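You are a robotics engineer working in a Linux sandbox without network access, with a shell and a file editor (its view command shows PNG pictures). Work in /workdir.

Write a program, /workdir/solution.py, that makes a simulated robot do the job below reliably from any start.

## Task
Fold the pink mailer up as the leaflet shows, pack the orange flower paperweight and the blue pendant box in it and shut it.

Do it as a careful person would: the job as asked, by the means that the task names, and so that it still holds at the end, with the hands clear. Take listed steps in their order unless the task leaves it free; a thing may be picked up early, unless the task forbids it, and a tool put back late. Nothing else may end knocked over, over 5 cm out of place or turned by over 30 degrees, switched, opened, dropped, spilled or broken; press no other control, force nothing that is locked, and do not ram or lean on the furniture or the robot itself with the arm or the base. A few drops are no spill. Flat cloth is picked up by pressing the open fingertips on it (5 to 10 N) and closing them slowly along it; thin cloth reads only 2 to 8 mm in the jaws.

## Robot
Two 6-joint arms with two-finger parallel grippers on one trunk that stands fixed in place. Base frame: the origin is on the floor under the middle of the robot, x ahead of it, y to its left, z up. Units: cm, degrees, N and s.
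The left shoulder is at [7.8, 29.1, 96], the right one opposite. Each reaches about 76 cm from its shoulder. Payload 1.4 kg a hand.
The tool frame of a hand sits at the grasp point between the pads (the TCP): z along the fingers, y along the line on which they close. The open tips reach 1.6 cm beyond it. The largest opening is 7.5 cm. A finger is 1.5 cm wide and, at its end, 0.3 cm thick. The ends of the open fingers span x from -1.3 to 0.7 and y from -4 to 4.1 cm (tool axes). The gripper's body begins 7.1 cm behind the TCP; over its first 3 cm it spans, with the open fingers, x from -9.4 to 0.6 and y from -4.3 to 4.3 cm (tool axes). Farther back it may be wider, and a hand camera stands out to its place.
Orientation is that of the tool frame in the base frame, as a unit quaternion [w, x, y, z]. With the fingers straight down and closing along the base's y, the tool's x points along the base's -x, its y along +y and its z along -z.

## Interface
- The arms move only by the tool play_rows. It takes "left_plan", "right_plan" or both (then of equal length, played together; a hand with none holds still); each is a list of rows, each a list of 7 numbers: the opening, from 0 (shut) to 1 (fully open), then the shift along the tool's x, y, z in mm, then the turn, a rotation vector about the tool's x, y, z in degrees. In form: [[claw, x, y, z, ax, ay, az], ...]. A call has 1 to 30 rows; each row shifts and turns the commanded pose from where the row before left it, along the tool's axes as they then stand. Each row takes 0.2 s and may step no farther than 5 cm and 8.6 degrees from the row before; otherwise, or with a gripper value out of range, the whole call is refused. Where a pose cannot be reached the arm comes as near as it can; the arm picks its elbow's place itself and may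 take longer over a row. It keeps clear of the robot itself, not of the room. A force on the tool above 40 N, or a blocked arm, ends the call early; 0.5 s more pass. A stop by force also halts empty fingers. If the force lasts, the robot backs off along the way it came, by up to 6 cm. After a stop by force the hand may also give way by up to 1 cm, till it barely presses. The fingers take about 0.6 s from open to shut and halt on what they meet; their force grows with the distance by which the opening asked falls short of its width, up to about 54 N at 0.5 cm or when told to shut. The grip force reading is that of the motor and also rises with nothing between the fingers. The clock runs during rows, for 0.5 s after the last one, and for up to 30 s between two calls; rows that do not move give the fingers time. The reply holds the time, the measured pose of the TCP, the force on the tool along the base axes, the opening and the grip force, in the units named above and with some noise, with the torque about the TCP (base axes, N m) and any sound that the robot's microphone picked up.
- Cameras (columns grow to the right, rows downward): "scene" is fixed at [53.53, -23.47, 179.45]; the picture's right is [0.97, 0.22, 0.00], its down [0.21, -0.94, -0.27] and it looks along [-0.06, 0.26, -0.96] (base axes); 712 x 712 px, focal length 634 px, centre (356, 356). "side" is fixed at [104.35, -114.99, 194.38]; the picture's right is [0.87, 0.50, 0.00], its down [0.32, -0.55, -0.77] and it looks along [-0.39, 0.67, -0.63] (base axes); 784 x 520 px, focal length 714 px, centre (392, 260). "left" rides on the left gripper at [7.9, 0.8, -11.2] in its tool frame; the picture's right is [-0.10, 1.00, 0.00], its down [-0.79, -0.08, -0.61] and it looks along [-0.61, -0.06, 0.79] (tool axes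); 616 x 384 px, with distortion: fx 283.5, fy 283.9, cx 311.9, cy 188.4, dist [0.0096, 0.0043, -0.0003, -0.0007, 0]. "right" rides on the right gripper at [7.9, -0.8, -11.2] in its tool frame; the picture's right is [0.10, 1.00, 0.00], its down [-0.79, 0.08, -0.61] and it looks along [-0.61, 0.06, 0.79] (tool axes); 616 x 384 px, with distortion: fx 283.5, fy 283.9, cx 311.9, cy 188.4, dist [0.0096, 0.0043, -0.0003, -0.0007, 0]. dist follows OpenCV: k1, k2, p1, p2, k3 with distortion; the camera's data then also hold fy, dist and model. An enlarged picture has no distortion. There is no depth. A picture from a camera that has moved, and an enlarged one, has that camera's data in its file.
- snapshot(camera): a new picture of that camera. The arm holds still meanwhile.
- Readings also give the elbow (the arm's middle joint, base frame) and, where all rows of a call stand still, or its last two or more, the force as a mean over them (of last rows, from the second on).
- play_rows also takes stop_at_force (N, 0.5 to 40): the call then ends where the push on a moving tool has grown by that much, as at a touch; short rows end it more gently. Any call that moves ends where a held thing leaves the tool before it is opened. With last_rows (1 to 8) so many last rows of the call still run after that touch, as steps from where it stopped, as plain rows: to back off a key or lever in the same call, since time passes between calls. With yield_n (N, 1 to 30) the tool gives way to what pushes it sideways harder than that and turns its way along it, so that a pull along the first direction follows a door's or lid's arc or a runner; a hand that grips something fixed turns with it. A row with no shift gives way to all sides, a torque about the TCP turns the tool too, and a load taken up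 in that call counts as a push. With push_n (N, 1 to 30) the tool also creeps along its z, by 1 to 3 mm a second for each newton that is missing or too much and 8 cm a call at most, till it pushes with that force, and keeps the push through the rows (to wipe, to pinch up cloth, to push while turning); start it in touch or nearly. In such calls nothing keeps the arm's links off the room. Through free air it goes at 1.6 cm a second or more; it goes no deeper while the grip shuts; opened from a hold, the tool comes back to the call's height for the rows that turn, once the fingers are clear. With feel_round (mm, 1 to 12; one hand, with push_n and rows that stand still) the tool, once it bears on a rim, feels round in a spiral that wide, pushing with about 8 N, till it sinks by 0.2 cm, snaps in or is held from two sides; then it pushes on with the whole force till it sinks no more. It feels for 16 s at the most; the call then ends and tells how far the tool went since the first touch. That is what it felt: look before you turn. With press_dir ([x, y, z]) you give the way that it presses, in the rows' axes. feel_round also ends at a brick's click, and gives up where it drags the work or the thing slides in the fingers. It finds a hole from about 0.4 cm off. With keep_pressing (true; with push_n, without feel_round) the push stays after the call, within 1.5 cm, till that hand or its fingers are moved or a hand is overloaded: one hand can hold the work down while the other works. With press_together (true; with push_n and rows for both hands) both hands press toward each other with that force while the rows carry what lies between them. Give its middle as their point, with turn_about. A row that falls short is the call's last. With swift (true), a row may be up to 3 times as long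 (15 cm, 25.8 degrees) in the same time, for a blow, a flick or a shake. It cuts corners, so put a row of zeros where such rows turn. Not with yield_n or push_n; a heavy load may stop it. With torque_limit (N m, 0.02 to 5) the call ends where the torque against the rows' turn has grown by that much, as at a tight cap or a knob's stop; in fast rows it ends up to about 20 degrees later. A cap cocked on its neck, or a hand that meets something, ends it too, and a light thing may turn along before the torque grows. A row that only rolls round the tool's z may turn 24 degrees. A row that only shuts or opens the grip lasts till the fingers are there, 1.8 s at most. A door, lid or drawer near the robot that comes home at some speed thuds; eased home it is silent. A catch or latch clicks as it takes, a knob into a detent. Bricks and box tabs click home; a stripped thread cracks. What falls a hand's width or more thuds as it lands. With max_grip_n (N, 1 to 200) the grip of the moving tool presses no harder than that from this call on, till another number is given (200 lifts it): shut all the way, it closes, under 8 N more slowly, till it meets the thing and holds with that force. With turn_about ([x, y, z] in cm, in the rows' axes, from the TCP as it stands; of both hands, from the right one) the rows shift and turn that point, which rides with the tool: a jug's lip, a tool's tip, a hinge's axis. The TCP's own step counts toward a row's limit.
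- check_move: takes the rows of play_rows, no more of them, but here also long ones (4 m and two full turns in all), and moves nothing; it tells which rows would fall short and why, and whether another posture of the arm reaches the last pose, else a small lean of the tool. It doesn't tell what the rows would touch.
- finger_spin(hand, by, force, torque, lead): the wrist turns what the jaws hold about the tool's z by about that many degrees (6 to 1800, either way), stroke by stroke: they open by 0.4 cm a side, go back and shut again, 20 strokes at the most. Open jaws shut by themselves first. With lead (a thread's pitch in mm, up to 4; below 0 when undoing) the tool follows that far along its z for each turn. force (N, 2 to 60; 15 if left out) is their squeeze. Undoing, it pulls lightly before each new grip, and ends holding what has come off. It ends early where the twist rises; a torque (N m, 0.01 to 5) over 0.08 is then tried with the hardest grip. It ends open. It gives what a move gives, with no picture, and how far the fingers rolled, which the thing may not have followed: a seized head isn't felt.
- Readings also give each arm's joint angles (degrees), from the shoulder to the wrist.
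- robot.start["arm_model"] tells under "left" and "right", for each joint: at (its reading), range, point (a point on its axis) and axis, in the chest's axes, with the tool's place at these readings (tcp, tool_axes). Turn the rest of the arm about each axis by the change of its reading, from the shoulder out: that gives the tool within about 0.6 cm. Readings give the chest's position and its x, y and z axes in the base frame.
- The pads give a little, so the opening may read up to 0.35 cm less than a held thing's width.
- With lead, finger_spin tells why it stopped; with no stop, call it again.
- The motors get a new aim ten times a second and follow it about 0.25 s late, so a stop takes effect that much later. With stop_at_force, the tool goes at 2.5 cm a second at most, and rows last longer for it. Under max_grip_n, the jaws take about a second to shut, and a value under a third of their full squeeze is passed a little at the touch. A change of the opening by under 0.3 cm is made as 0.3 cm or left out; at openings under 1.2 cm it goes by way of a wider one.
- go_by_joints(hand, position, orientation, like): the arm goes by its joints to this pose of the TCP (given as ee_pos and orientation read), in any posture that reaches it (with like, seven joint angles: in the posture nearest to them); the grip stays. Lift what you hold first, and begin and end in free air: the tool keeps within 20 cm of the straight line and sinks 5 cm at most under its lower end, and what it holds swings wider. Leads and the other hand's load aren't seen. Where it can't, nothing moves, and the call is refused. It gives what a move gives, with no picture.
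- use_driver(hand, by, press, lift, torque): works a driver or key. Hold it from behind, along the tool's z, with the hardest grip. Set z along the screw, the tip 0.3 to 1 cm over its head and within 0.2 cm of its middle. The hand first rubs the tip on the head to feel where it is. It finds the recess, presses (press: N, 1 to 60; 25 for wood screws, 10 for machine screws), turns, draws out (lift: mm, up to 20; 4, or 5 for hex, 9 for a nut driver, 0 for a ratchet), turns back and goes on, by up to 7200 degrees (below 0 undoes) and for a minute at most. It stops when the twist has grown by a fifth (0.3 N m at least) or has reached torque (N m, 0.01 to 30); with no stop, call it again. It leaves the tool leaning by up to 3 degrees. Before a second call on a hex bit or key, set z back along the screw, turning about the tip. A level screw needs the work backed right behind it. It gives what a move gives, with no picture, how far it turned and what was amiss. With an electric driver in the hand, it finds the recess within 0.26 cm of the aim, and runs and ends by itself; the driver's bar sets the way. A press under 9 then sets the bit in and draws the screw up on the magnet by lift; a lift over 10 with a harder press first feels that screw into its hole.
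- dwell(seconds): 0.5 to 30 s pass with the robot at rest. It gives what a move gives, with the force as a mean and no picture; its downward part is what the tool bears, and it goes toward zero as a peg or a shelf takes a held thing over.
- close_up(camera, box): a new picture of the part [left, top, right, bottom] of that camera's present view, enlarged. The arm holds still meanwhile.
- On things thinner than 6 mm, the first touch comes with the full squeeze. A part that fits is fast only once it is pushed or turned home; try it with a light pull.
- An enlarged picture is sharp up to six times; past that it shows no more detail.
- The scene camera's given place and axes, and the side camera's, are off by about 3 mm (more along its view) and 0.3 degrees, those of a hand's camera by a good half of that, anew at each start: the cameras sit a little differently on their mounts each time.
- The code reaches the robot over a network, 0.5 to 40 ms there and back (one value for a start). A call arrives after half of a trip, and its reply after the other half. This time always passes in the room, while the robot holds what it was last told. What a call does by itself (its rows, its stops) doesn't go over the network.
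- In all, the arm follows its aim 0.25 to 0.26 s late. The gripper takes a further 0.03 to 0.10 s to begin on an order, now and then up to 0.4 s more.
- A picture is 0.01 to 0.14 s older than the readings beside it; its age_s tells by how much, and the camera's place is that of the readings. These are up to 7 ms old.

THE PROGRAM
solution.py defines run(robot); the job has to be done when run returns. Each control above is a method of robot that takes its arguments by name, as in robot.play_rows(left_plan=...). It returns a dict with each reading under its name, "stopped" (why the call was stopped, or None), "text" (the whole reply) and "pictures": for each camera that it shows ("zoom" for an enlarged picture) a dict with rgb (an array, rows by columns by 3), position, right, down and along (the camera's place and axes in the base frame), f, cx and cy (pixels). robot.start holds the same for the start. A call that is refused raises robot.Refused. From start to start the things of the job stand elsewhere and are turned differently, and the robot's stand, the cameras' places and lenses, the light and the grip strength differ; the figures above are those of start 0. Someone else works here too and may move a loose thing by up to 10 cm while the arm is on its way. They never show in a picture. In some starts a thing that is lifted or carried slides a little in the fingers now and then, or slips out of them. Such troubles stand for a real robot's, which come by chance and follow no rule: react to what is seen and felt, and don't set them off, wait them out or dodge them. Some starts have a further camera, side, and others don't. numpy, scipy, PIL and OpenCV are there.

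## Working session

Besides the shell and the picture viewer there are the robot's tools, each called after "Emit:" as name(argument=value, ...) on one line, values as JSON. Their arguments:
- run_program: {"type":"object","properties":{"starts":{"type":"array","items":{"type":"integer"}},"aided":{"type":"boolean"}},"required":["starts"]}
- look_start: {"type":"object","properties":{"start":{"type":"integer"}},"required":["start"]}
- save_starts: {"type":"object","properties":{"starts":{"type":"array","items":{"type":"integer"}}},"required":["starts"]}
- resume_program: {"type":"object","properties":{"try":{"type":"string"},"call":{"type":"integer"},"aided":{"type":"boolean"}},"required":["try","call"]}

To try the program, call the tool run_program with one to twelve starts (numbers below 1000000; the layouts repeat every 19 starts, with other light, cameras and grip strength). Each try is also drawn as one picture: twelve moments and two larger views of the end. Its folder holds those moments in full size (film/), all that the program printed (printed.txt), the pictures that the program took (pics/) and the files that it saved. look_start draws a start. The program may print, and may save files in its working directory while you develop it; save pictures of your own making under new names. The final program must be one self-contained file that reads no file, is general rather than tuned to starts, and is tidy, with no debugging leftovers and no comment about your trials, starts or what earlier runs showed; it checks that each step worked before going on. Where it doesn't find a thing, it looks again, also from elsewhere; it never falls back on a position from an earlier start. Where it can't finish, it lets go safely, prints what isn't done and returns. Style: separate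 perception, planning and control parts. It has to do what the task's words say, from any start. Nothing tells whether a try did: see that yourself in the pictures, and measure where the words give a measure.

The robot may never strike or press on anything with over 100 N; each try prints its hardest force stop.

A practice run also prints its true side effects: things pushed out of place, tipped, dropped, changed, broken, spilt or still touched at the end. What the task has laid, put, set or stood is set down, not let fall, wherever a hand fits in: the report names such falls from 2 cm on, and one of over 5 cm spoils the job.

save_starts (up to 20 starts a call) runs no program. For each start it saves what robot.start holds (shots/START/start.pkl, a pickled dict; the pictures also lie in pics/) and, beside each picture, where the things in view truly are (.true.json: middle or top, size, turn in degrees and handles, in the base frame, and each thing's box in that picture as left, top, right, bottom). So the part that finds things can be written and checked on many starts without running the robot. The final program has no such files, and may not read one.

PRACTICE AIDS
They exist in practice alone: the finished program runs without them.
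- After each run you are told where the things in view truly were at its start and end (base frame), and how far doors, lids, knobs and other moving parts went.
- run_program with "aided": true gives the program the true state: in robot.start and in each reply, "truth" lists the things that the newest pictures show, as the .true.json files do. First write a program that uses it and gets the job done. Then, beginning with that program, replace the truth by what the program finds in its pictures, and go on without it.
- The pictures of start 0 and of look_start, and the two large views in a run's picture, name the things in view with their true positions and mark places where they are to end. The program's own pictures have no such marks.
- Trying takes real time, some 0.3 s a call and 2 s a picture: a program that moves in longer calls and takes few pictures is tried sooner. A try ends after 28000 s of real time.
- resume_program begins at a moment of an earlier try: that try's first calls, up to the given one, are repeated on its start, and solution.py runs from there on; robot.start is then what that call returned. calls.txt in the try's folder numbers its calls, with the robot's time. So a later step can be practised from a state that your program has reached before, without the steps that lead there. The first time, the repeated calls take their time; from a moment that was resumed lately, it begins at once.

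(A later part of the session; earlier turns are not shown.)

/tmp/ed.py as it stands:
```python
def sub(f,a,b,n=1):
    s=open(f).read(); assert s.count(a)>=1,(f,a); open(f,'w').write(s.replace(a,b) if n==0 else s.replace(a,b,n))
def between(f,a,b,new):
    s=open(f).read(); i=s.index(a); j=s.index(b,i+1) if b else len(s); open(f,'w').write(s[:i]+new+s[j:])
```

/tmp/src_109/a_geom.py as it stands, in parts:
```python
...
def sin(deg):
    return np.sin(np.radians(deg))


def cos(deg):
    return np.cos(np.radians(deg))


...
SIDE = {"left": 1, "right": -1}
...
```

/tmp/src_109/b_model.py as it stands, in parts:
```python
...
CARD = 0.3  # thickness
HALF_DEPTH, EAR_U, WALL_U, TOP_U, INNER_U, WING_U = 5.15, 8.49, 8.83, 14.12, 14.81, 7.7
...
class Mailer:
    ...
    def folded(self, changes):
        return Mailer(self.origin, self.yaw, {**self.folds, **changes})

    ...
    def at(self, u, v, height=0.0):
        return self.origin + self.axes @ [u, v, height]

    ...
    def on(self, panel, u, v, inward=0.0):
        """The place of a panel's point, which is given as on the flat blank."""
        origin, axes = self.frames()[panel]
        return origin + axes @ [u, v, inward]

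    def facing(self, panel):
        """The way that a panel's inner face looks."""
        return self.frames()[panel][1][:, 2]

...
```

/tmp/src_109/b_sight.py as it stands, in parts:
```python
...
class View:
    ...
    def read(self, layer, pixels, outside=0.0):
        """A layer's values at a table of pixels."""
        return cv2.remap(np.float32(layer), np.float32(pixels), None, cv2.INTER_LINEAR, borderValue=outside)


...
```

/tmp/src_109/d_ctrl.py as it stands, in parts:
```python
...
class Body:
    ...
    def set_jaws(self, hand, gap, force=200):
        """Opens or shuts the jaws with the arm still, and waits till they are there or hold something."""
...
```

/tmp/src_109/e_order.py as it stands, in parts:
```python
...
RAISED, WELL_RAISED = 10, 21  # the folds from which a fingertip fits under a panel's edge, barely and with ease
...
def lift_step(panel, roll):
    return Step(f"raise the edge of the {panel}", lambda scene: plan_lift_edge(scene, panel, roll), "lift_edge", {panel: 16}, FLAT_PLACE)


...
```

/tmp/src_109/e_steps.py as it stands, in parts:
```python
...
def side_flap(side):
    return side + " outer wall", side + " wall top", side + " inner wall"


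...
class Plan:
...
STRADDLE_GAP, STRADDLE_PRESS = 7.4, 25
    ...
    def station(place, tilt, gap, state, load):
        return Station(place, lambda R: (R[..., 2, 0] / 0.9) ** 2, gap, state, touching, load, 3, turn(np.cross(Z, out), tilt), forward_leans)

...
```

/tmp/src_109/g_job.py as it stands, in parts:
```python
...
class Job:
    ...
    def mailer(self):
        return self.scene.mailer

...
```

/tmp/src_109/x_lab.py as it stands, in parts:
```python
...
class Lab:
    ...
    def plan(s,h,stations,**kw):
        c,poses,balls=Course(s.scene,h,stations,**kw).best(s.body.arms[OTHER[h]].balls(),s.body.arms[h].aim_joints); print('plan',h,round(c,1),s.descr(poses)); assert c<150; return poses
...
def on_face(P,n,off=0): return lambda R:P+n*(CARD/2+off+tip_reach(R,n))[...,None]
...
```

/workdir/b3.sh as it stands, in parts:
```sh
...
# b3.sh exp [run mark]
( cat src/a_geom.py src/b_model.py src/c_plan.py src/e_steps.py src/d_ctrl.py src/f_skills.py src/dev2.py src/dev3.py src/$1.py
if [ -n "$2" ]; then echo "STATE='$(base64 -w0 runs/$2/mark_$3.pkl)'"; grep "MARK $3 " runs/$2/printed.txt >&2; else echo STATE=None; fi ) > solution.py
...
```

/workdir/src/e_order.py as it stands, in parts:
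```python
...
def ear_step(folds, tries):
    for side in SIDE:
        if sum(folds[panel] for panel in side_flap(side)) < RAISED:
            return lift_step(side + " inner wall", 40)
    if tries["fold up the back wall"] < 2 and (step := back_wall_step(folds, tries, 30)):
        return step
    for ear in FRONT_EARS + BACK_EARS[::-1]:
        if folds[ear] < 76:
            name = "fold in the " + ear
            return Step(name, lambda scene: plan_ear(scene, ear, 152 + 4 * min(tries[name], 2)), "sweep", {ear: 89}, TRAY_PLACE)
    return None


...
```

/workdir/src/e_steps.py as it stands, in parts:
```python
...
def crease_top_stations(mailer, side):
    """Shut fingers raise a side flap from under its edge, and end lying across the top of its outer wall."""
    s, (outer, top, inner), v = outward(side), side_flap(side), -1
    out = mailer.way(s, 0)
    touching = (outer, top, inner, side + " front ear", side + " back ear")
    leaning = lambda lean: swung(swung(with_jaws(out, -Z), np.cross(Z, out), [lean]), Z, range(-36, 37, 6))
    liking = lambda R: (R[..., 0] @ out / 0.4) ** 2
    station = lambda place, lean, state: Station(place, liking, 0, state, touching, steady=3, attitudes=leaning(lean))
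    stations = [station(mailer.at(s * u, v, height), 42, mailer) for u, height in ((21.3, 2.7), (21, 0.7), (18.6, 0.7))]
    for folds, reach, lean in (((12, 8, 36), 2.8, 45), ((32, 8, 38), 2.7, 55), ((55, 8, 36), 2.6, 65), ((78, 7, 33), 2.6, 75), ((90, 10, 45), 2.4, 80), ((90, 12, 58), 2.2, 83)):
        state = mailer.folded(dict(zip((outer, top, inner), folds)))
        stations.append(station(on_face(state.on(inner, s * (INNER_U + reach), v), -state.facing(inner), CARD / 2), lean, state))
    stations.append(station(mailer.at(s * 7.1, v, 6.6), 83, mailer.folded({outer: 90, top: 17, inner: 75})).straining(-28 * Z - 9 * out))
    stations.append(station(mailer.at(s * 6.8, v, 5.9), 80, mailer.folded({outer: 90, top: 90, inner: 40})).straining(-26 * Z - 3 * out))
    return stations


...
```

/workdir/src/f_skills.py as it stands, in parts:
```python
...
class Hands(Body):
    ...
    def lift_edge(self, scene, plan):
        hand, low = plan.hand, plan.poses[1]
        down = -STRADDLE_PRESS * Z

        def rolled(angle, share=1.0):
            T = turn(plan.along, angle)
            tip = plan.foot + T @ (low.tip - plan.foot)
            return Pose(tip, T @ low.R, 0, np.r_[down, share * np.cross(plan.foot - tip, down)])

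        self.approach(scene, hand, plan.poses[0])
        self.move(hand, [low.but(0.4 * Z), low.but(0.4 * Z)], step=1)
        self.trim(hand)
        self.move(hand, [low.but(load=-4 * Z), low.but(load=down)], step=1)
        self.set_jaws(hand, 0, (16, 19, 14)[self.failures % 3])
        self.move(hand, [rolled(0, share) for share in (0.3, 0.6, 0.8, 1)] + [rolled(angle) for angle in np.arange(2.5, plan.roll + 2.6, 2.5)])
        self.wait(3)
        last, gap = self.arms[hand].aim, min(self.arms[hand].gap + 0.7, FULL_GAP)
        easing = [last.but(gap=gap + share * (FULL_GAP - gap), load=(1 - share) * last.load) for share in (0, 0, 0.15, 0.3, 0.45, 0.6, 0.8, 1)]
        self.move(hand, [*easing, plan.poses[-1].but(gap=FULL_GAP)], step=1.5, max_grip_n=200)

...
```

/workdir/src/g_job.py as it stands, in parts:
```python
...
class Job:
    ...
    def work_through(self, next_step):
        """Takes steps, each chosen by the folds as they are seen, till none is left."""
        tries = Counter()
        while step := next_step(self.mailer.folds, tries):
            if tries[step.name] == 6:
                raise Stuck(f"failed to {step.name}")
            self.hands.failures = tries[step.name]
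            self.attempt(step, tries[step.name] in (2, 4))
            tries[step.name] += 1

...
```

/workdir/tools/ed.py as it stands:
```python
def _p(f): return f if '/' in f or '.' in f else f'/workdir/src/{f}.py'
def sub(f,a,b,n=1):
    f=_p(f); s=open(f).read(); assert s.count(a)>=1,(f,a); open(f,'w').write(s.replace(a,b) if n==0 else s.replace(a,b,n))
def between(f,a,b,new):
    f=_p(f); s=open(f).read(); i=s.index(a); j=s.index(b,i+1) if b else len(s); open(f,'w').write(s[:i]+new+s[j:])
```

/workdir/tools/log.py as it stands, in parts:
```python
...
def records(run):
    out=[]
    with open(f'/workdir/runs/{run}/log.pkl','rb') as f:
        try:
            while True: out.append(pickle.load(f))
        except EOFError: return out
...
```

View /workdir/pics/m.png

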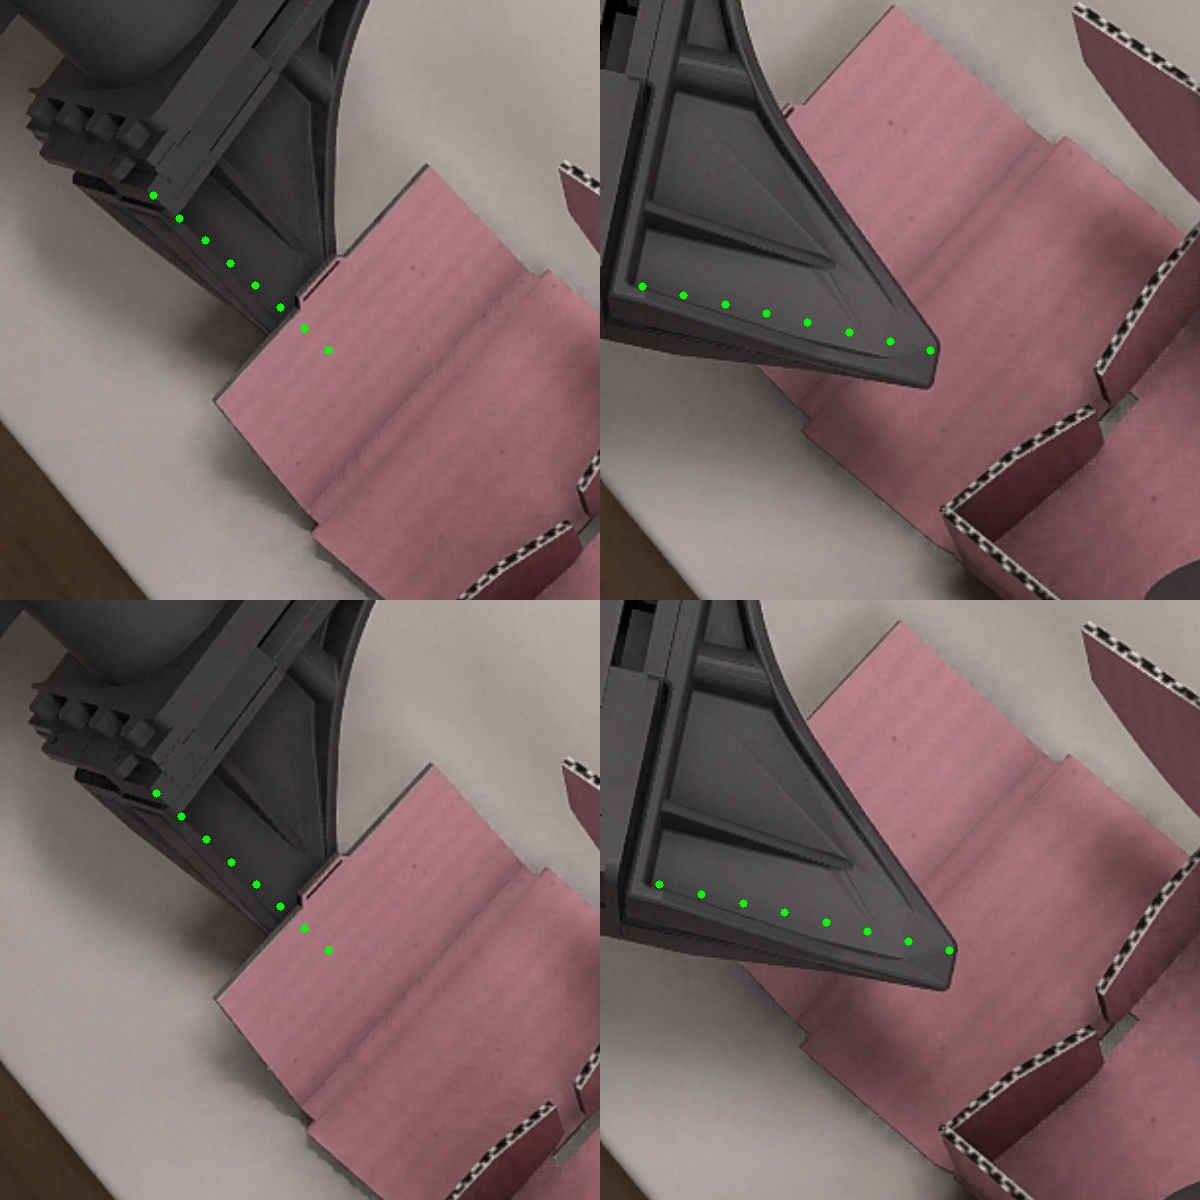

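```bash
cd /workdir && ./py <<'EOF'
import glob,re
def folds(l): return {k:int(v) for k,v in re.findall(r'(\w+)=(-?\d+)',l.split('|')[0])}
rows=[]
for f in sorted(glob.glob('runs/10[3-9]_*/printed.txt')):
    L=open(f).read().split('\n'); step=None; out=[]
    for i,l in enumerate(L):
        if l.startswith('STEP'):
            if step and last: out.append(last)
            m=re.match(r'STEP raise the edge of the (left|right) inner',l); step=m and m.group(1)[0].upper(); last=None
        if step and l.startswith('LOOK') and L[i+1].startswith('TRUE'):
            s,t=folds(l),folds(L[i+1]); S=lambda d:sum(d.get(step+k,0) for k in('OW','WT','IW'))
            last=f"{step}{S(s)}/{S(t)}"
    print(f[5:17].replace('_start',':').strip('/p'),' '.join(out),end=' | ')
EOF
echo; grep -A1 "^LOOK" runs/109_start132/printed.txt | grep -B1 "LIW=2[12]" | head -2;  grep "calibrate" runs/109_start132/printed.txt; sed -n '/^def fold_options/,/^def agreement/p' src/b_sight.py; sed -n '/^def plan_lift_edge/,/^def fold_angles/p' src/e_steps.py
```

```text
103:60 L24/22 R20/20 | 103:76 L25/22 R19/19 | 103:77 L22/21 R25/22 | 103:79 L23/21 R21/20 | 103:81 L20/22 R19/20 | 103:83 L20/21 R21/20 | 103:84 L18/18 R21/20 | 104:88 L22/21 R16/17 | 104:89 L21/21 R18/19 | 104:90 L21/21 R0/0 R0/0 R0/0 R0/0 R0/0 | 104:91 L19/20 R21/20 | 104:92 L20/22 R18/18 | 104:93 L2/1 L3/2 L20/21 R18/18 | 104:94 L20/20 R20/20 | 104:95 L25/23 R23/22 | 104:96 L24/21 R24/22 | 104:97 L22/21 R20/20 | 104:98 L22/21 R21/20 | 104:99 L23/21 R21/20 | 105:98  | 106:100 L19/21 R18/20 | 106:101 L21/21 R24/22 | 106:102 L23/21 R22/20 | 106:103 L18/19 R23/22 | 106:104 L20/21 R21/19 | 106:105 L11/12 R17/17 | 106:106 L18/19 R21/20 | 106:107 L22/21 R20/21 | 106:108 L23/21 R21/20 | 106:109 L24/21 R18/17 | 106:110 L15/22 R17/20 | 106:111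 L17/20 R21/21 | 107:112 L26/22 R24/23 | 107:113 L25/21 R19/20 | 107:114 L22/21 R24/23 | 107:115 L9/12 L28/29 R18/18 | 107:116 L21/21 R17/17 | 107:117 L18/21 R20/20 | 107:118 L23/21 R21/20 | 107:119 L20/22 R19/20 | 107:120 L21/21 R21/21 | 107:121 L17/21 R20/19 | 107:122 L17/18 R21/21 | 107:123 L22/18 R17/16 | 108:114 L24/21 R18/17 | 108:118 L23/20 R19/20 | 108:120 L21/22 R21/21 | 108:122 L24/23 R21/21 | 108:124 L0/0 L0/0 L0/2 L20/21 R19/18 | 108:125 L20/19 R21/19 | 108:126 L23/21 R18/19 | 108:127 L23/22 R19/18 | 108:128 L22/21 R24/23 | 108:129  | 108:130 L18/19 R21/21 | 108:98 L34/21 R21/20 | 109:129 L-2/0 L17/20 R19/19 | 109:131 L28/22 R23/23 | 109:132 L7/22 L43/42 R21/21 | 109:133 L21/17 R4/4 R24/23 | 109:134 L26/21 R25/22 | 109:135 L22/22 R16/17 | 109:137 L20/22 R21/20 | 109:138 L28/21 R21/20 | 109:140 L21/21 R21/20 | 109:142 L23/21 R18/19 | 109:147  | 109:148 L20/20 R18/19 | 
LOOK [ 40.36  14.59 -81.21] FW=95 BW=42 L=-2 RFE=-41 RBE=-1 ROW=-1 LFE=-42 LBE=27 LOW=2 LWT=-4 LIW=9 agree 0.93 cpu 2.6
TRUE [ 39.7  14.5 -81. ] FW=95 BW=40 RFE=-41 RBE=1 RLW=1 LFE=-42 LBE=28 LIW=22 | err [ 0.66  0.09 -0.21] LWT=-5 LIW=-13
   calibrate 0.91 cpu 10.6
def fold_options(mailer, panel):
    """The folds that a panel may have, each with those that may go with it."""
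    lowest = 0 if PANELS[panel][0] == "base" else -52 if "ear" in panel or panel == "lid" else -12
    for angle in np.arange(lowest, 121, 2 if panel in ("back wall", "lid") else 4):
        yield {panel: angle}
        if panel == "lid" and 60 < angle < 88:
            yield {panel: angle, "tuck flap": np.interp(angle, [60, 68, 91], [107, 102, 88])}
        if "outer wall" in panel and angle < 70:
            yield from (dict(zip(carried_by(panel), (angle, *folds))) for folds in ((0, 25), (55, 36)))


def search_fold(views, mailer, panel):
    """The mailer with a panel so folded that it, and what hangs on it, matches the views best."""

    def likeness(state):
        support = sum(Edges(state, view, 0.25, PANELS if panel == "lid" else carried_by(panel)).support + 0.6 * cover(view, state) for view in views)
        return support - sum(abs(state.folds[name] - mailer.folds[name]) for name in PANELS) / 30

    return max((mailer.folded(folds) for folds in fold_options(mailer, panel)), key=likeness)


def is_covered(view, mailer, panel):
    points = rim_points(mailer, RIM_PANELS == list(PANELS).index(panel))[0]
    return view.read(view.hidden, view.project(points[None]), 1).mean() > 0.5


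def ill_fitting(views, mailer):
    """The panels whose borders aren't where the views should show them."""
    edges = [Edges(mailer, view, 0.3) for view in views]
    matches, panels = np.concatenate([e.matches for e in edges]), np.concatenate([RIM_PANELS[e.which] for e in edges])
    return [name for k, name in enumerate(PANELS) if k and (panels == k).sum() > 8 and matches[panels == k].mean() < 0.3]


def lid_contrast(view, mailer):
    """How much darker a view is just outside the lid's three free edges than just inside them."""
    corners = np.array([(-WING_U, LID_V), (-WING_U, TUCK_V + 0.08), (WING_U, TUCK_V + 0.08), (WING_U, LID_V)])
    spots, inward = np.linspace(corners[:-1], corners[1:], 31)[3:-3], 0.15 * np.array([(1, 0), (0, -1), (-1, 0)])
    origin, axes = mailer.frames()["lid"]
    inside, outside = (view.project(origin + np.insert(spots + s * inward, 2, -CARD / 2, -1) @ axes.T) for s in (1, -1))
    darker = 1 - view.read(view.bright, outside) / np.maximum(view.read(view.bright, inside), 0.001)
    return (np.clip(darker, -0.3, 0.3) * (view.read(view.hidden, inside, 1) < 0.5)).mean(0).sum()


def fit_lid(views, mailer):
    """A lid that is nearly shut has pink all round it, so it is told by its edges' shadows; without them it isn't taken as shut."""
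    if mailer.folds["lid"] < 66:
        return mailer
    states = [mailer.folded({"lid": angle}) for angle in range(66, 95)]
    contrasts = [sum(lid_contrast(view, state) for view in views) for state in states]
    return states[np.argmax(contrasts)] if max(contrasts) > 0.9 else mailer.folded({"lid": min(mailer.folds["lid"], 87)})


def fit_mailer(above, others, mailer, doubtful=()):
    """The mailer as views show it, from a guess that may be far out at the folds of the doubtful panels."""
    mailer = fit_place(above, mailer)
    others = [aimed(view, mailer, 0.5, (0.8, 0.5, 0.3)) for view in others]
    for panel in doubtful:
        mailer = search_fold((above, *others), mailer, panel)
    spreads = [0.5, 0.5, 2] + [6 if name in doubtful else 2.5 for name in PANELS][1:]

    def model(x):
        state, twists = nudged(mailer, x[:len(spreads)]), x[len(spreads):].reshape(-1, 3)
        return [(state, above)] + [(state, panned(view, twist)) for view, twist in zip(others, twists)]

    fitted = model(adjust(model, spreads + [0.3] * 3 * len(others), (0.6, 0.45, 0.3, 0.2, 0.2)))
    mailer, views = fitted[0][0], [view for _, view in fitted]
    more = [panel for panel in ill_fitting(views, mailer) if panel not in doubtful]
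    return fit_mailer(above, views[1:], mailer, [panel for panel in PANELS if panel in (*doubtful, *more)]) if more else fit_lid(views, mailer)


def agreement(view, mailer, reach=0.3):
def plan_lift_edge(scene, panel, roll):
    """One fingertip stands behind a flat panel's crease, the other at its edge; the hand then rolls over the first."""
    mailer = scene.mailer
    out = mailer.axes @ PANELS[panel][2]
    along = np.cross(out, Z)
    attitudes = swung(with_jaws(out, -Z), out, range(-30, 31, 6))
    plans = []
    for u, v in FREE_EDGES[panel.replace("left ", "").replace("right ", "")]:
        foot = mailer.at(u * PANELS[panel][2][0] or u, v, CARD) - out * (STRADDLE_GAP - 0.8)

        def place(height, foot=foot):
            return lambda R: foot + R[..., 1] * np.sign(R[..., 1] @ out)[..., None] * STRADDLE_GAP / 2 + Z * (height + 0.55 * np.abs(R[..., 2, :1]))

        stations = [Station(place(height), lambda R: (R[..., 2, 0] / 0.3) ** 2, STRADDLE_GAP, touching=tuple(PANELS), steady=60, turned=turn(along, angle))
                    for height, angle in ((2.5, -2.5), (0, -2.5), (0, roll / 2), (0, roll), (3, roll))]
        down = -STRADDLE_PRESS * Z
        stations[1:4] = [station.straining(np.r_[down, share * np.cross(-out * STRADDLE_GAP / 2, down)]) for station, share in zip(stations[1:4], (0.5, 0.9, 0.8))]
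        for hand in SIDE:
            plans.append(plan_alone(scene, hand, stations, attitudes))
            plans[-1].foot, plans[-1].along, plans[-1].roll = foot, along, roll
    return cheapest(plans)


def fold_angles(start, top, step):
```

```bash
cd /workdir && grep -n "STRADDLE_GAP\s*[,=]\|FREE_EDGES =" src/e_steps.py | head -3; ./py <<'EOF'
import glob,re,numpy as np
from log import records
def folds(l): return {k:int(v) for k,v in re.findall(r'(\w+)=(-?\d+)',l.split('|')[0])}
ok=[]
for f in sorted(glob.glob('runs/10[4-9]_*/printed.txt')):
    run=f.split('/')[1]; L=open(f).read().split('\n'); R=records(run)
    marks=[(int(L[i+2].split()[1]),folds(L[i+1]),L[i+1].split('err')[1].split(']')[0]) for i,l in enumerate(L) if l.startswith('LOOK') and L[i+1].startswith('TRUE') and L[i+2].startswith('MARK')]
    for i,r in enumerate(R):
        if r['chain'][-2:]==['lift_edge','set_jaws']:
            h='left' if 'left_plan' in r['kw'] else 'right'
            try: b=[m for m in marks if m[0]<r['n']][-1]; a=[m for m in marks if m[0]>r['n']][0]
            except IndexError: continue
            d={k:a[1].get(k,0)-b[1].get(k,0) for k in('FW','LIW','RIW','LBE','RBE')}; k=max(d,key=d.get)
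            p=r['place']; c,s=np.cos(np.radians(p[2])),np.sin(np.radians(p[2])); A=np.array([[c,-s,0],[s,c,0],[0,0,1]]); o=np.r_[p[:2],74]
            x=[q['arms'][h] for q in R[i-1:i+3]]
            t=(x[0]['tip']-o)@A
            kind='F' if t[1]<-4 else 'S' if abs(t[1])<4 else 'E'
            line=f"{run[:3]}:{run[9:]} {r['n']} {h[0]}{kind} d={d[k]} tip {t.round(2)} lag {((x[0]['aim']-x[0]['tip'])@A).round(2)} gaps {[round(q['gap'],2) for q in x]} moved {((x[1]['tip']-x[0]['tip'])@A).round(2)} err{b[2]}"
            if d[k]<8 and b[1].get('FW',0) not in range(10,30): print(line)
            else: ok.append((kind,x[1]['gap'],x[3]['gap'],t[2],line))
for kind in 'FSE':
    a=np.array([o[1:4] for o in ok if o[0]==kind]); print(kind,len(a),np.percentile(a,[0,10,50,90,100],axis=0).T.round(2).tolist())
for o in ok:
    if o[4][4:7] in('132','124','93 '): print('OK',o[4])
EOF
```

```text
185:STRADDLE_GAP, STRADDLE_PRESS = 7.4, 25
190:FREE_EDGES = {FRONT: [(3, -10.37), (-3, -10.37)], "inner wall": [(19.88, -2.4), (19.88, 2.4)], "back ear": [(13.22, 7.3)]}
206:        stations = [Station(place(height), lambda R: (R[..., 2, 0] / 0.3) ** 2, STRADDLE_GAP, touching=tuple(PANELS), steady=60, turned=turn(along, angle))
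104:89 65 lF d=0 tip [ 2.88 -7.73  0.03] lag [0.12 0.26 0.16] gaps [7.48, 6.66, 1.72, 0.0] moved [-0.07 -0.02 -0.07] err [-0.67 -0.01 -0.47
104:89 80 lF d=0 tip [ 2.85 -7.68  0.05] lag [0.15 0.21 0.14] gaps [7.46, 6.68, 1.79, 0.0] moved [-0.02 -0.01  0.01] err [-0.75  0.06  0.26
104:92 65 lF d=2 tip [ 3.12 -7.45 -0.27] lag [-0.12 -0.02  0.63] gaps [7.5, 5.98, 1.67, 0.06] moved [-0.04 -0.29 -0.03] err [-0.54 -0.05  0.57
104:92 85 lF d=1 tip [ 4.26 -7.59 -0.31] lag [-1.26  0.12  0.67] gaps [7.44, 5.46, 1.18, 0.0] moved [-0.09 -0.36 -0.02] err [-0.51 -0.15  0.74
104:93 205 lS d=1 tip [-1.705e+01 -2.380e+00  1.000e-02] lag [ 0.08 -0.02  0.13] gaps [7.45, 6.58, 0.0, 0.0] moved [ 0.06 -0.02 -0.01] err [-0.13  0.02  0.56
104:93 220 lS d=1 tip [-17.06  -2.29   0.03] lag [ 0.09 -0.11  0.11] gaps [7.48, 6.64, 1.16, 0.0] moved [ 0.05 -0.15 -0.06] err [-0.08  0.02  0.25
104:94 86 lF d=0 tip [ 2.33 -8.11 -0.1 ] lag [0.67 0.64 0.46] gaps [7.45, 7.37, 0.94, 0.0] moved [-0.01 -0.02 -0.01] err [0.5  0.07 0.04
104:94 101 lF d=0 tip [ 2.12 -7.82 -0.17] lag [0.88 0.36 0.54] gaps [7.45, 7.14, 0.94, 0.0] moved [-0.01 -0.03 -0.  ] err [ 0.49  0.05 -0.25
104:94 126 lF d=0 tip [ 2.25 -8.34  0.03] lag [0.75 0.88 0.33] gaps [7.49, 7.33, 1.05, 0.0] moved [-0.03 -0.05 -0.02] err [ 0.51 -0.02 -0.37
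104:94 140 lF d=0 tip [ 2.29 -8.14  0.  ] lag [0.71 0.67 0.36] gaps [7.49, 7.25, 1.17, 0.0] moved [-0.04 -0.08 -0.  ] err [ 0.43 -0.01 -0.49
104:99 65 lF d=0 tip [ 3.07 -7.62  0.03] lag [-0.07  0.15  0.11] gaps [7.49, 7.06, 0.0, 0.0] moved [ 0.05 -0.07  0.02] err [ 0.85 -0.18 -0.78
106:101 65 rF d=3 tip [ 4.15 -7.84 -0.53] lag [-1.15  0.37  0.94] gaps [7.48, 6.12, 1.71, 0.0] moved [ 0.01 -0.24 -0.03] err [ 0.9   0.09 -0.64
106:105 107 lF d=6 tip [ 2.42 -7.92 -0.06] lag [0.58 0.46 0.25] gaps [7.47, 6.21, 2.08, 0.0] moved [-0.04  0.1   0.01] err [-0.73 -0.05  0.11
106:109 76 lF d=3 tip [ 3.56 -7.54  0.03] lag [-0.56  0.08  0.28] gaps [7.48, 6.51, 2.35, 0.0] moved [ 0.1  -0.01  0.01] err [-0.57 -0.27 -0.19
106:111 65 lF d=0 tip [ 4.06 -7.47 -0.33] lag [-1.06 -0.    0.69] gaps [7.48, 6.08, 1.4, 0.0] moved [-0.07 -0.2  -0.01] err [-0.79  0.1   0.49
106:111 80 lF d=2 tip [ 3.77 -7.42 -0.35] lag [-0.77 -0.05  0.71] gaps [7.48, 5.32, 0.0, 0.0] moved [-0.09 -0.58 -0.01] err [-0.78  0.15  0.28
106:111 116 lF d=6 tip [ 2.07 -8.17 -0.4 ] lag [0.93 0.71 0.65] gaps [7.45, 5.94, 2.7, 0.0] moved [-0.09  0.07  0.01] err [-0.88  0.18  0.27
107:113 96 lF d=0 tip [ 2.46 -8.06 -0.05] lag [0.54 0.59 0.42] gaps [7.51, 7.36, 0.59, 0.0] moved [-0.01 -0.05 -0.01] err [ 0.63  0.01 -0.07
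107:113 111 lF d=0 tip [ 2.18 -8.05  0.  ] lag [0.82 0.59 0.36] gaps [7.51, 6.73, 0.0, 0.0] moved [-0.09 -0.22 -0.03] err [ 0.64 -0.01  0.1 
107:113 136 lF d=0 tip [ 2.42 -8.18  0.05] lag [0.58 0.71 0.31] gaps [7.51, 7.18, 0.41, 0.0] moved [-0.01 -0.1  -0.01] err [ 0.61 -0.04 -0.24
107:113 150 lF d=0 tip [ 2.62 -7.93  0.02] lag [0.38 0.46 0.34] gaps [7.51, 7.07, 0.52, 0.0] moved [-0.12 -0.09 -0.01] err [ 0.59  0.02 -0.45
107:118 65 lF d=0 tip [ 3.05 -7.64  0.09] lag [-0.05  0.17  0.05] gaps [7.46, 7.37, 0.0, 0.0] moved [-0.01  0.02 -0.02] err [ 0.8  -0.15 -0.63
107:121 101 lF d=6 tip [ 2.15 -8.47 -0.2 ] lag [0.85 1.01 0.56] gaps [7.47, 5.84, 1.54, 0.0] moved [-0.11 -0.04 -0.06] err [-0.15 -0.02 -0.23
108:118 65 lF d=0 tip [ 2.83 -7.64  0.1 ] lag [0.17 0.17 0.04] gaps [7.46, 6.86, 0.0, 0.0] moved [ 0.07 -0.22  0.02] err [ 0.8  -0.14 -0.62
108:124 296 lS d=0 tip [-17.22  -2.39  -0.08] lag [ 0.24 -0.01  0.22] gaps [7.48, 6.52, 2.48, 0.0] moved [0.07 0.04 0.01] err [-0.62  0.33  0.7 
108:124 311 lS d=0 tip [-17.25  -2.6   -0.07] lag [0.27 0.2  0.21] gaps [7.48, 6.48, 0.0, 0.0] moved [ 0.07 -0.08 -0.05] err [-0.63  0.35  0.38
108:124 339 lS d=2 tip [-17.3   -2.49  -0.12] lag [0.33 0.09 0.26] gaps [7.44, 6.48, 3.04, 0.0] moved [ 0.03 -0.    0.01] err [-0.59  0.3   0.16
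108:128 76 lF d=2 tip [ 3.48 -7.61  0.14] lag [-0.48  0.15  0.17] gaps [7.43, 6.34, 2.05, 0.0] moved [-0.02 -0.01 -0.01] err [-0.52 -0.45 -0.25
108:128 91 lF d=1 tip [ 2.97 -7.56  0.13] lag [0.03 0.09 0.18] gaps [7.45, 5.98, 1.06, 0.0] moved [-0.03 -0.16 -0.  ] err [-0.51 -0.36 -0.4 
108:130 65 lF d=0 tip [ 3.95 -7.47 -0.27] lag [-0.95  0.    0.63] gaps [7.48, 5.74, 1.13, 0.0] moved [-0.05 -0.38 -0.03] err [-0.96  0.1   0.75
108:130 80 lF d=1 tip [ 3.32 -7.38 -0.25] lag [-0.32 -0.09  0.61] gaps [7.51, 5.25, 0.46, 0.0] moved [-0.08 -0.64 -0.04] err [-1.    0.19  0.62
109:129 235 lS d=0 tip [-17.13  -1.81   0.05] lag [ 0.15 -0.59  0.15] gaps [7.48, 6.48, 2.16, 0.0] moved [-0.02  0.08  0.  ] err [-0.27 -0.19 -0.01
109:132 95 lF d=0 tip [ 2.09 -8.12 -0.11] lag [0.91 0.66 0.47] gaps [7.51, 7.24, 1.05, 0.0] moved [-0.03 -0.09  0.01] err [ 0.57  0.09 -0.39
109:132 110 lF d=0 tip [ 2.32 -8.16 -0.07] lag [0.68 0.7  0.43] gaps [7.48, 7.05, 0.0, 0.0] moved [-0.02 -0.02 -0.01] err [ 0.53  0.01 -0.33
109:132 135 lF d=0 tip [ 2.29 -8.2   0.  ] lag [0.71 0.73 0.36] gaps [7.51, 7.34, 0.0, 0.0] moved [-0.04 -0.04 -0.  ] err [ 0.51  0.05 -0.37
109:132 149 lF d=0 tip [ 2.36 -8.1  -0.07] lag [0.64 0.63 0.44] gaps [7.45, 7.21, 0.65, 0.0] moved [-0.02  0.05 -0.01] err [ 0.6  -0.01  0.45
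109:133 188 lS d=4 tip [16.56 -2.98 -0.23] lag [0.42 0.58 0.54] gaps [7.42, 6.65, 2.87, 0.0] moved [ 0.25 -0.    0.09] err [0.03 0.29 0.13
109:142 65 lF d=4 tip [ 2.46 -8.21 -0.29] lag [0.54 0.74 0.6 ] gaps [7.47, 6.31, 2.25, 0.08] moved [ 0.01 -0.12 -0.04] err [-0.51 -0.07 -0.  
F 104 [[5.25, 5.76, 6.34, 6.6, 6.89], [0.0, 0.0, 4.67, 4.89, 4.92], [-0.54, -0.31, -0.07, 0.09, 0.22]]
S 117 [[5.18, 5.67, 6.53, 6.7, 6.86], [0.0, 4.6, 4.68, 5.08, 5.3], [-0.57, -0.46, -0.12, 0.16, 0.3]]
E 62 [[6.18, 6.34, 6.51, 6.7, 6.8], [0.0, 0.0, 4.31, 4.37, 4.4], [-0.44, -0.33, -0.17, 0.12, 0.28]]
OK 104:93 65 lF d=11 tip [ 2.72 -7.28 -0.25] lag [ 0.28 -0.19  0.39] gaps [7.48, 6.67, 1.74, 0.0] moved [ 0.05 -0.06  0.03] err [-0.09  0.05  0.26
OK 104:93 80 lF d=16 tip [-3.24 -7.39  0.03] lag [ 0.24 -0.07  0.11] gaps [7.48, 5.83, 4.81, 4.81] moved [ 0.01 -0.18 -0.12] err [-0.16  0.03  0.05
OK 104:93 158 lE d=11 tip [10.14  6.93 -0.2 ] lag [0.18 0.37 0.34] gaps [7.48, 6.79, 4.58, 0.0] moved [0.01 0.05 0.03] err [-0.12  0.1  -0.03
OK 104:93 249 lS d=19 tip [-17.14  -2.32  -0.  ] lag [ 0.16 -0.08  0.14] gaps [7.51, 6.55, 5.1, 4.67] moved [ 0.05 -0.03 -0.01] err [-0.13  0.02 -0.14
OK 104:93 264 rS d=18 tip [17.27  1.37 -0.3 ] lag [-0.3   1.03  0.66] gaps [7.45, 5.63, 4.64, 4.64] moved [ 0.61  0.   -0.04] err [-0.14  0.05  0.2 
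OK 108:124 86 lF d=9 tip [ 3.33 -7.44 -0.1 ] lag [-0.33 -0.03  0.46] gaps [7.48, 5.96, 3.08, 0.0] moved [-0.06 -0.27 -0.02] err [-0.51  0.04  0.54
OK 108:124 101 lF d=18 tip [ 3.29 -7.52 -0.08] lag [-0.29  0.05  0.39] gaps [7.48, 5.56, 4.8, 4.8] moved [-0.04 -0.36 -0.03] err [-0.49  0.09  0.7 
OK 108:124 208 rE d=18 tip [10.4   7.39 -0.06] lag [-0.08 -0.09  0.2 ] gaps [7.52, 6.8, 5.0, 4.28] moved [ 0.04 -0.   -0.02] err [-0.43  0.36  0.38
OK 108:124 353 lS d=19 tip [-17.34  -2.68  -0.13] lag [0.36 0.28 0.27] gaps [7.52, 6.4, 4.68, 4.68] moved [0.07 0.06 0.01] err [-0.6   0.33 -0.2 
OK 108:124 368 rS d=18 tip [16.95  1.36 -0.37] lag [0.03 1.04 0.68] gaps [7.44, 5.72, 5.16, 4.64] moved [ 0.55 -0.01  0.  ] err [-0.49  0.24 -0.06
OK 109:132 172 lF d=20 tip [ 2.3  -7.75 -0.2 ] lag [0.7  0.29 0.56] gaps [7.48, 6.59, 4.89, 4.89] moved [-0.02  0.36 -0.07] err [0.55 0.03 0.36
OK 109:132 237 lE d=18 tip [-10.58   7.15   0.04] lag [0.27 0.15 0.16] gaps [7.48, 6.43, 4.97, 0.0] moved [ 0.08 -0.04 -0.07] err [ 0.57  0.03 -0.05
OK 109:132 283 lS d=22 tip [-17.     1.01  -0.05] lag [0.02 1.39 0.36] gaps [7.42, 6.05, 5.1, 5.08] moved [-0.3   0.08 -0.04] err [ 0.61  0.07 -0.37
OK 109:132 298 lS d=20 tip [-17.02   2.09  -0.09] lag [0.05 0.31 0.4 ] gaps [7.48, 5.18, 3.94, 3.02] moved [-0.37  0.01  0.03] err [ 0.66  0.09 -0.21
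OK 109:132 313 lS d=21 tip [16.63  1.88 -0.14] lag [0.35 0.52 0.45] gaps [7.45, 6.59, 4.64, 4.62] moved [0.08 0.06 0.12] err [0.63 0.04 0.42
```

```bash
cd /workdir && cat > tools/lifts.py <<'EOF'
import glob,re,numpy as np,sys
sys.path.insert(0,'/workdir/tools')
from log import records
def folds(l): return {k:int(v) for k,v in re.findall(r'(\w+)=(-?\d+)',l.split('|')[0])}
def lifts(pat):
  out=[]
  for f in sorted(glob.glob(f'/workdir/runs/{pat}_*/printed.txt')):
    run=f.split('/')[3]; L=open(f).read().split('\n'); R=records(run)
    marks=[(int(L[i+2].split()[1]),folds(L[i+1])) for i,l in enumerate(L) if l.startswith('LOOK') and L[i+1].startswith('TRUE') and L[i+2].startswith('MARK')]
    for i,r in enumerate(R):
        if r['chain'][-2:]==['lift_edge','set_jaws'] and R[i+1]['chain'][-1]!='set_jaws':
            h='left' if 'left_plan' in r['kw'] else 'right'
            try: b=[m for m in marks if m[0]<r['n']][-1]; a=[m for m in marks if m[0]>r['n']][0]
            except IndexError: continue
            p=r['place']; c,s=np.cos(np.radians(p[2])),np.sin(np.radians(p[2])); A=np.array([[c,-s,0],[s,c,0],[0,0,1]]); o=np.r_[p[:2],74]
            x=[q['arms'][h] for q in R[i-1:i+3]]
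            t=(x[1]['tip']-o)@A
            kind='F' if t[1]<-4 else 'S' if abs(t[1])<4 else 'E'
            k='FW' if kind=='F' else 'LR'[int(t[0]>0)]+('IW' if kind=='S' else 'BE')
            out_=np.array([0,-1,0]) if kind=='F' else np.array([np.sign(t[0]),0,0]); edge=dict(F=10.37,S=19.88,E=13.22)[kind]
            y=x[1]['R'][:,1]@A; y*=np.sign(y@out_)
            out.append(dict(run=run[:3]+':'+run[9:],n=r['n'],kind=h[0]+kind,before=b[1].get(k,0),after=a[1].get(k,0),e=t@out_+x[1]['gap']/2-edge,e0=((x[0]['tip']-o)@A)@out_+x[0]['gap']/2-edge,gap=x[1]['gap'],tilt=np.degrees(np.arcsin(y[2])),grip=r['kw'].get('max_grip_n'),f=x[1]['force'][2],lean=np.degrees(np.arcsin(x[1]['R'][2,0])),g2=x[2]['gap']))
  return out
if __name__=='__main__':
    for l in lifts(sys.argv[1]):
        if l['after']<14: print(*[f'{k}={v:.2f}' if isinstance(v,float) else f'{k}={v}' for k,v in l.items()])
EOF
./py <<'EOF'
from lifts import *
L=[l for l in lifts('10[4-9]') if l['before']<5]
import pickle; pickle.dump(L,open('/tmp/lifts.pkl','wb'))
for key,bins in (('e',[-9,-.2,0,.2,.35,.5,.65,.8,1,9]),('e0',[0,.7,.85,1,1.15,1.3,1.5,9]),('gap',[0,5.6,6,6.3,6.5,6.7,6.85,9]),('tilt',[-20,-4,-3,-2,-1,0,1,2,20]),('lean',[-40,-15,-8,-3,3,8,15,40]),('f',[0,16,19,22,25,28,50])):
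    print(key,end=': ')
    for a,b in zip(bins,bins[1:]):
        s=[l['after'] for l in L if a<=l[key]<b]
        print(f"[{a},{b}) {sum(x<8 for x in s)}+{sum(8<=x<15 for x in s)}/{len(s)}",end='  ')
    print()
for k in sorted({l['kind'] for l in L}):
    s=[l['after'] for l in L if l['kind']==k]; print(k,sum(x<8 for x in s),sum(8<=x<15 for x in s),len(s))
EOF
```

```text
e: [-9,-0.2) 0+0/3  [-0.2,0) 0+0/2  [0,0.2) 0+3/26  [0.2,0.35) 7+11/51  [0.35,0.5) 5+9/66  [0.5,0.65) 5+5/60  [0.65,0.8) 3+10/24  [0.8,1) 3+5/15  [1,9) 14+1/23  
e0: [0,0.7) 1+5/40  [0.7,0.85) 5+8/49  [0.85,1) 10+9/79  [1,1.15) 5+10/49  [1.15,1.3) 3+3/12  [1.3,1.5) 5+7/29  [1.5,9) 8+2/12  
gap: [0,5.6) 3+0/5  [5.6,6) 4+2/24  [6,6.3) 3+5/19  [6.3,6.5) 5+15/77  [6.5,6.7) 7+16/102  [6.7,6.85) 1+6/26  [6.85,9) 14+0/17  
tilt: [-20,-4) 0+3/6  [-4,-3) 6+0/11  [-3,-2) 14+25/162  [-2,-1) 14+15/83  [-1,0) 3+1/8  [0,1) 0+0/0  [1,2) 0+0/0  [2,20) 0+0/0  
lean: [-40,-15) 15+3/72  [-15,-8) 0+11/20  [-8,-3) 3+8/33  [-3,3) 8+20/103  [3,8) 1+0/23  [8,15) 0+1/3  [15,40) 10+1/16  
f: [0,16) 0+0/0  [16,19) 0+0/0  [19,22) 0+0/0  [22,25) 0+1/2  [25,28) 14+30/140  [28,50) 23+13/128  
lE 0 18 58
lF 29 22 84
lS 7 2 99
rE 0 0 2
rF 1 2 4
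rS 0 0 23
```

```bash
cd /workdir && ./py <<'EOF'
from ed import *
between('e_steps','''    stations = [station(mailer.at(s * u, v, height), 42, mailer) for u, height in ((21.3''','''    stations.append(station(mailer.at(s * 7.1, v, 6.6)''',
'''    worn = sum(mailer.folds[panel] for panel in side_flap(side)) > 30  # such a crease would give way, unless it is pushed close by
    stations = [station(mailer.at(s * u, v, height), 42, mailer) for u, height in ((21.3, 2.7), (21, 0.7), (17 if worn else 18.6, 0.7))]
    stages = ((12, 8, 36), (32, 8, 38), (55, 8, 36), (78, 7, 33), (90, 10, 45), (90, 12, 58))
    reaches = (1.2, 1, 1, 1, 1.5, 2.2) if worn else (2.8, 2.7, 2.6, 2.6, 2.4, 2.2)
    for folds, reach, lean in zip(stages, reaches, (45, 55, 65, 75, 80, 83)):
        state = mailer.folded(dict(zip((outer, top, inner), folds)))
        stations.append(station(on_face(state.on(inner, s * (INNER_U + reach), v), -state.facing(inner), CARD / 2), lean, state))
''')
sub('e_order','''    for side in SIDE:
        if sum(folds[panel] for panel in side_flap(side)) < RAISED:
            return lift_step(side + " inner wall", 40)
    if tries["fold up''','''    for side in SIDE:
        if sum(folds[panel] for panel in side_flap(side)) < RAISED / 2:
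            return lift_step(side + " inner wall", 40)
    if tries["fold up''')
sub('f_skills','''        self.set_jaws(hand, 0, (16, 19, 14)[self.failures % 3])
''','''        for more in (0, 4, 8):  # till the outer fingertip has slid up to the edge
            self.set_jaws(hand, 0, (16, 19, 14)[self.failures % 3] + more)
            if self.arms[hand].gap < STRADDLE_GAP - 0.55 - max(np.cross(self.arms[hand].tip - low.tip, Z) @ plan.along - 0.3, 0):
                break
''')
sub('g_job','tries[step.name] == 6','tries[step.name] == 8')
sub('g_job','tries[step.name] in (2, 4)','tries[step.name] in (2, 4, 6)')
EOF
sed -n '/def set_jaws/,/def wait/p' src/d_ctrl.py | head -20; python3 tools/brief.py 109_start147 | cut -c1-200; python3 tools/brief.py 108_start128 | cut -c1-200 | head -24
```

```text
    def set_jaws(self, hand, gap, force=200):
        """Opens or shuts the jaws with the arm still, and waits till they are there or hold something."""
        arm = self.arms[hand]
        arm.aim = arm.aim.but(gap=gap)
        for _ in range(3):
            self.play({hand: [[gap / FULL_GAP, 0, 0, 0, 0, 0, 0]] * 3}, max_grip_n=force)
            if abs(arm.gap - gap) < 0.2 or arm.grip > min(force / 2, 20):
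                return

    def trim(self, hand, tolerance=0.12, tries=2):
        arm = self.arms[hand]
        for _ in range(tries):
            if np.linalg.norm(arm.tip - arm.aim.tip) > tolerance:
                self.play({hand: arm.rows_to_trim()})

    def move_both(self, routes, step):
        """Leads both hands through their poses, in step with each other."""
        plans = {hand: [] for hand in routes}
        for poses in zip(*routes.values()):
            legs = {hand: (self.arms[hand].aim, pose) for hand, pose in zip(routes, poses)}
=> 22.6,9.7,-50 #58
lift front wall @58 mv [ 30 18 -46] (drag9.0) => 26.6,12.8,-47 #68
(drag9.2) => 30.0,17.0,-44 #78
[l2] => 30.3,17.5,-44 FW=19 #93
lift front wall @93 [l2] => 30.3,17.6,-43 FW=34 #108
front wall @108 mv [ 28 24 -30] (drag9.7) => 29.1,23.8,-31 #119
[r24] => 29.3,23.7,-31 FW=92 RFE=-28 LFE=-33 #156
raise the edge of a back ear @156 mv [ 42 -24 -78] (shift0.1) => 27.8,24.0,-57 #170
(shift2.9) => 27.8,20.2,-66 #184
(shift0.2) => 28.9,13.7,-62 #198
(shift0.1) => 29.5,7.2,-59 #212
(shift0.1) => 31.5,0.5,-57 #225
(shift0.2) => 32.7,-6.6,-60 #239
(shift0.1) => 32.6,-14.2,-66 #253
(shift0.1) => 34.8,-20.3,-72 #267
(shift0.1) => 40.7,-24.4,-83 #281
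(shift0.1) => 41.7,-24.6,-80 #294
[r21] => 41.3,-24.8,-82 LBE=18 #317
back wall @317 [l21] <346 ['heard: thud, thud']> !!STUCK the mailer isn't to be seen lying on its base
=> 22.6,9.7,-50 #58
lift front wall @58 mv [ 28 18 -46] (drag9.3) => 28.0,17.0,-44 #69
[l6] => 27.7,16.6,-44 #84
lift front wall @84 [l8] => 28.2,16.9,-43 #99
lift front wall @99 mv [ 28 21 -54] (drag9.2) => 28.9,18.7,-45 #109
(drag9.0) => 28.9,19.3,-47 #119
(drag9.0) => 28.8,19.4,-47 #129
(drag9.0) => 28.8,19.4,-47 #139
[l6] => 29.1,19.9,-47 FW=22 #154
front wall @154 mv [ 26 12 -38] (drag9.2) => 27.3,14.4,-40 #164
(drag8.9) => 27.0,13.3,-39 #174
[r44] => 27.4,13.0,-39 FW=47 ERR [-0.69, -0.35, -0.01] LFE+8 #208
front wall @208 [r10] => 27.8,12.7,-39 FW=89 RFE=-15 LFE=-18 #246
raise the edge of a back ear @246 mv [ 28.27 22.45 -82.75] (shift0.3) => 29.0,18.6,-58 #260
(shift6.7) => 28.6,22.5,-83  ERR [-0.74, -0.38, 0.37] #273
[l45] => 28.3,23.2,-81 RBE=14 #288
back wall @288 mv [ 28 24 -86] [r45] => 28.4,22.8,-83 RBE=27 BW=37 ERR [-0.72, -0.35, 0.44] #322
back wall @322 mv [ 36 12 -86] (drag6.2) => 35.7,14.0,-86 BW=34 ERR [-0.78, -0.36, 0.51] #333
[r11] => 35.6,13.9,-86 BW=47 ERR [-0.87, -0.31, -0.36] #358
lift left inner wall @358 [l3] => 35.9,13.3,-86 LIW=21 #373
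lift right inner wall @373 [r9] => 36.0,13.0,-86 RIW=23 ERR [-0.8, -0.33, -0.23] #388
left front ear @388 [l12] => 35.5,12.9,-87 RFE=-11 LFE=94 ERR [-0.71, -0.32, 0.25] #419
right front ear @419 [r11] => 35.3,13.0,-87 RFE=90 ERR [-0.73, -0.3, 0.29] #449
right back ear @449 [r7] => 35.0,13.1,-87 RBE=86 ERR [-0.77, -0.31, 0.21] #480
```

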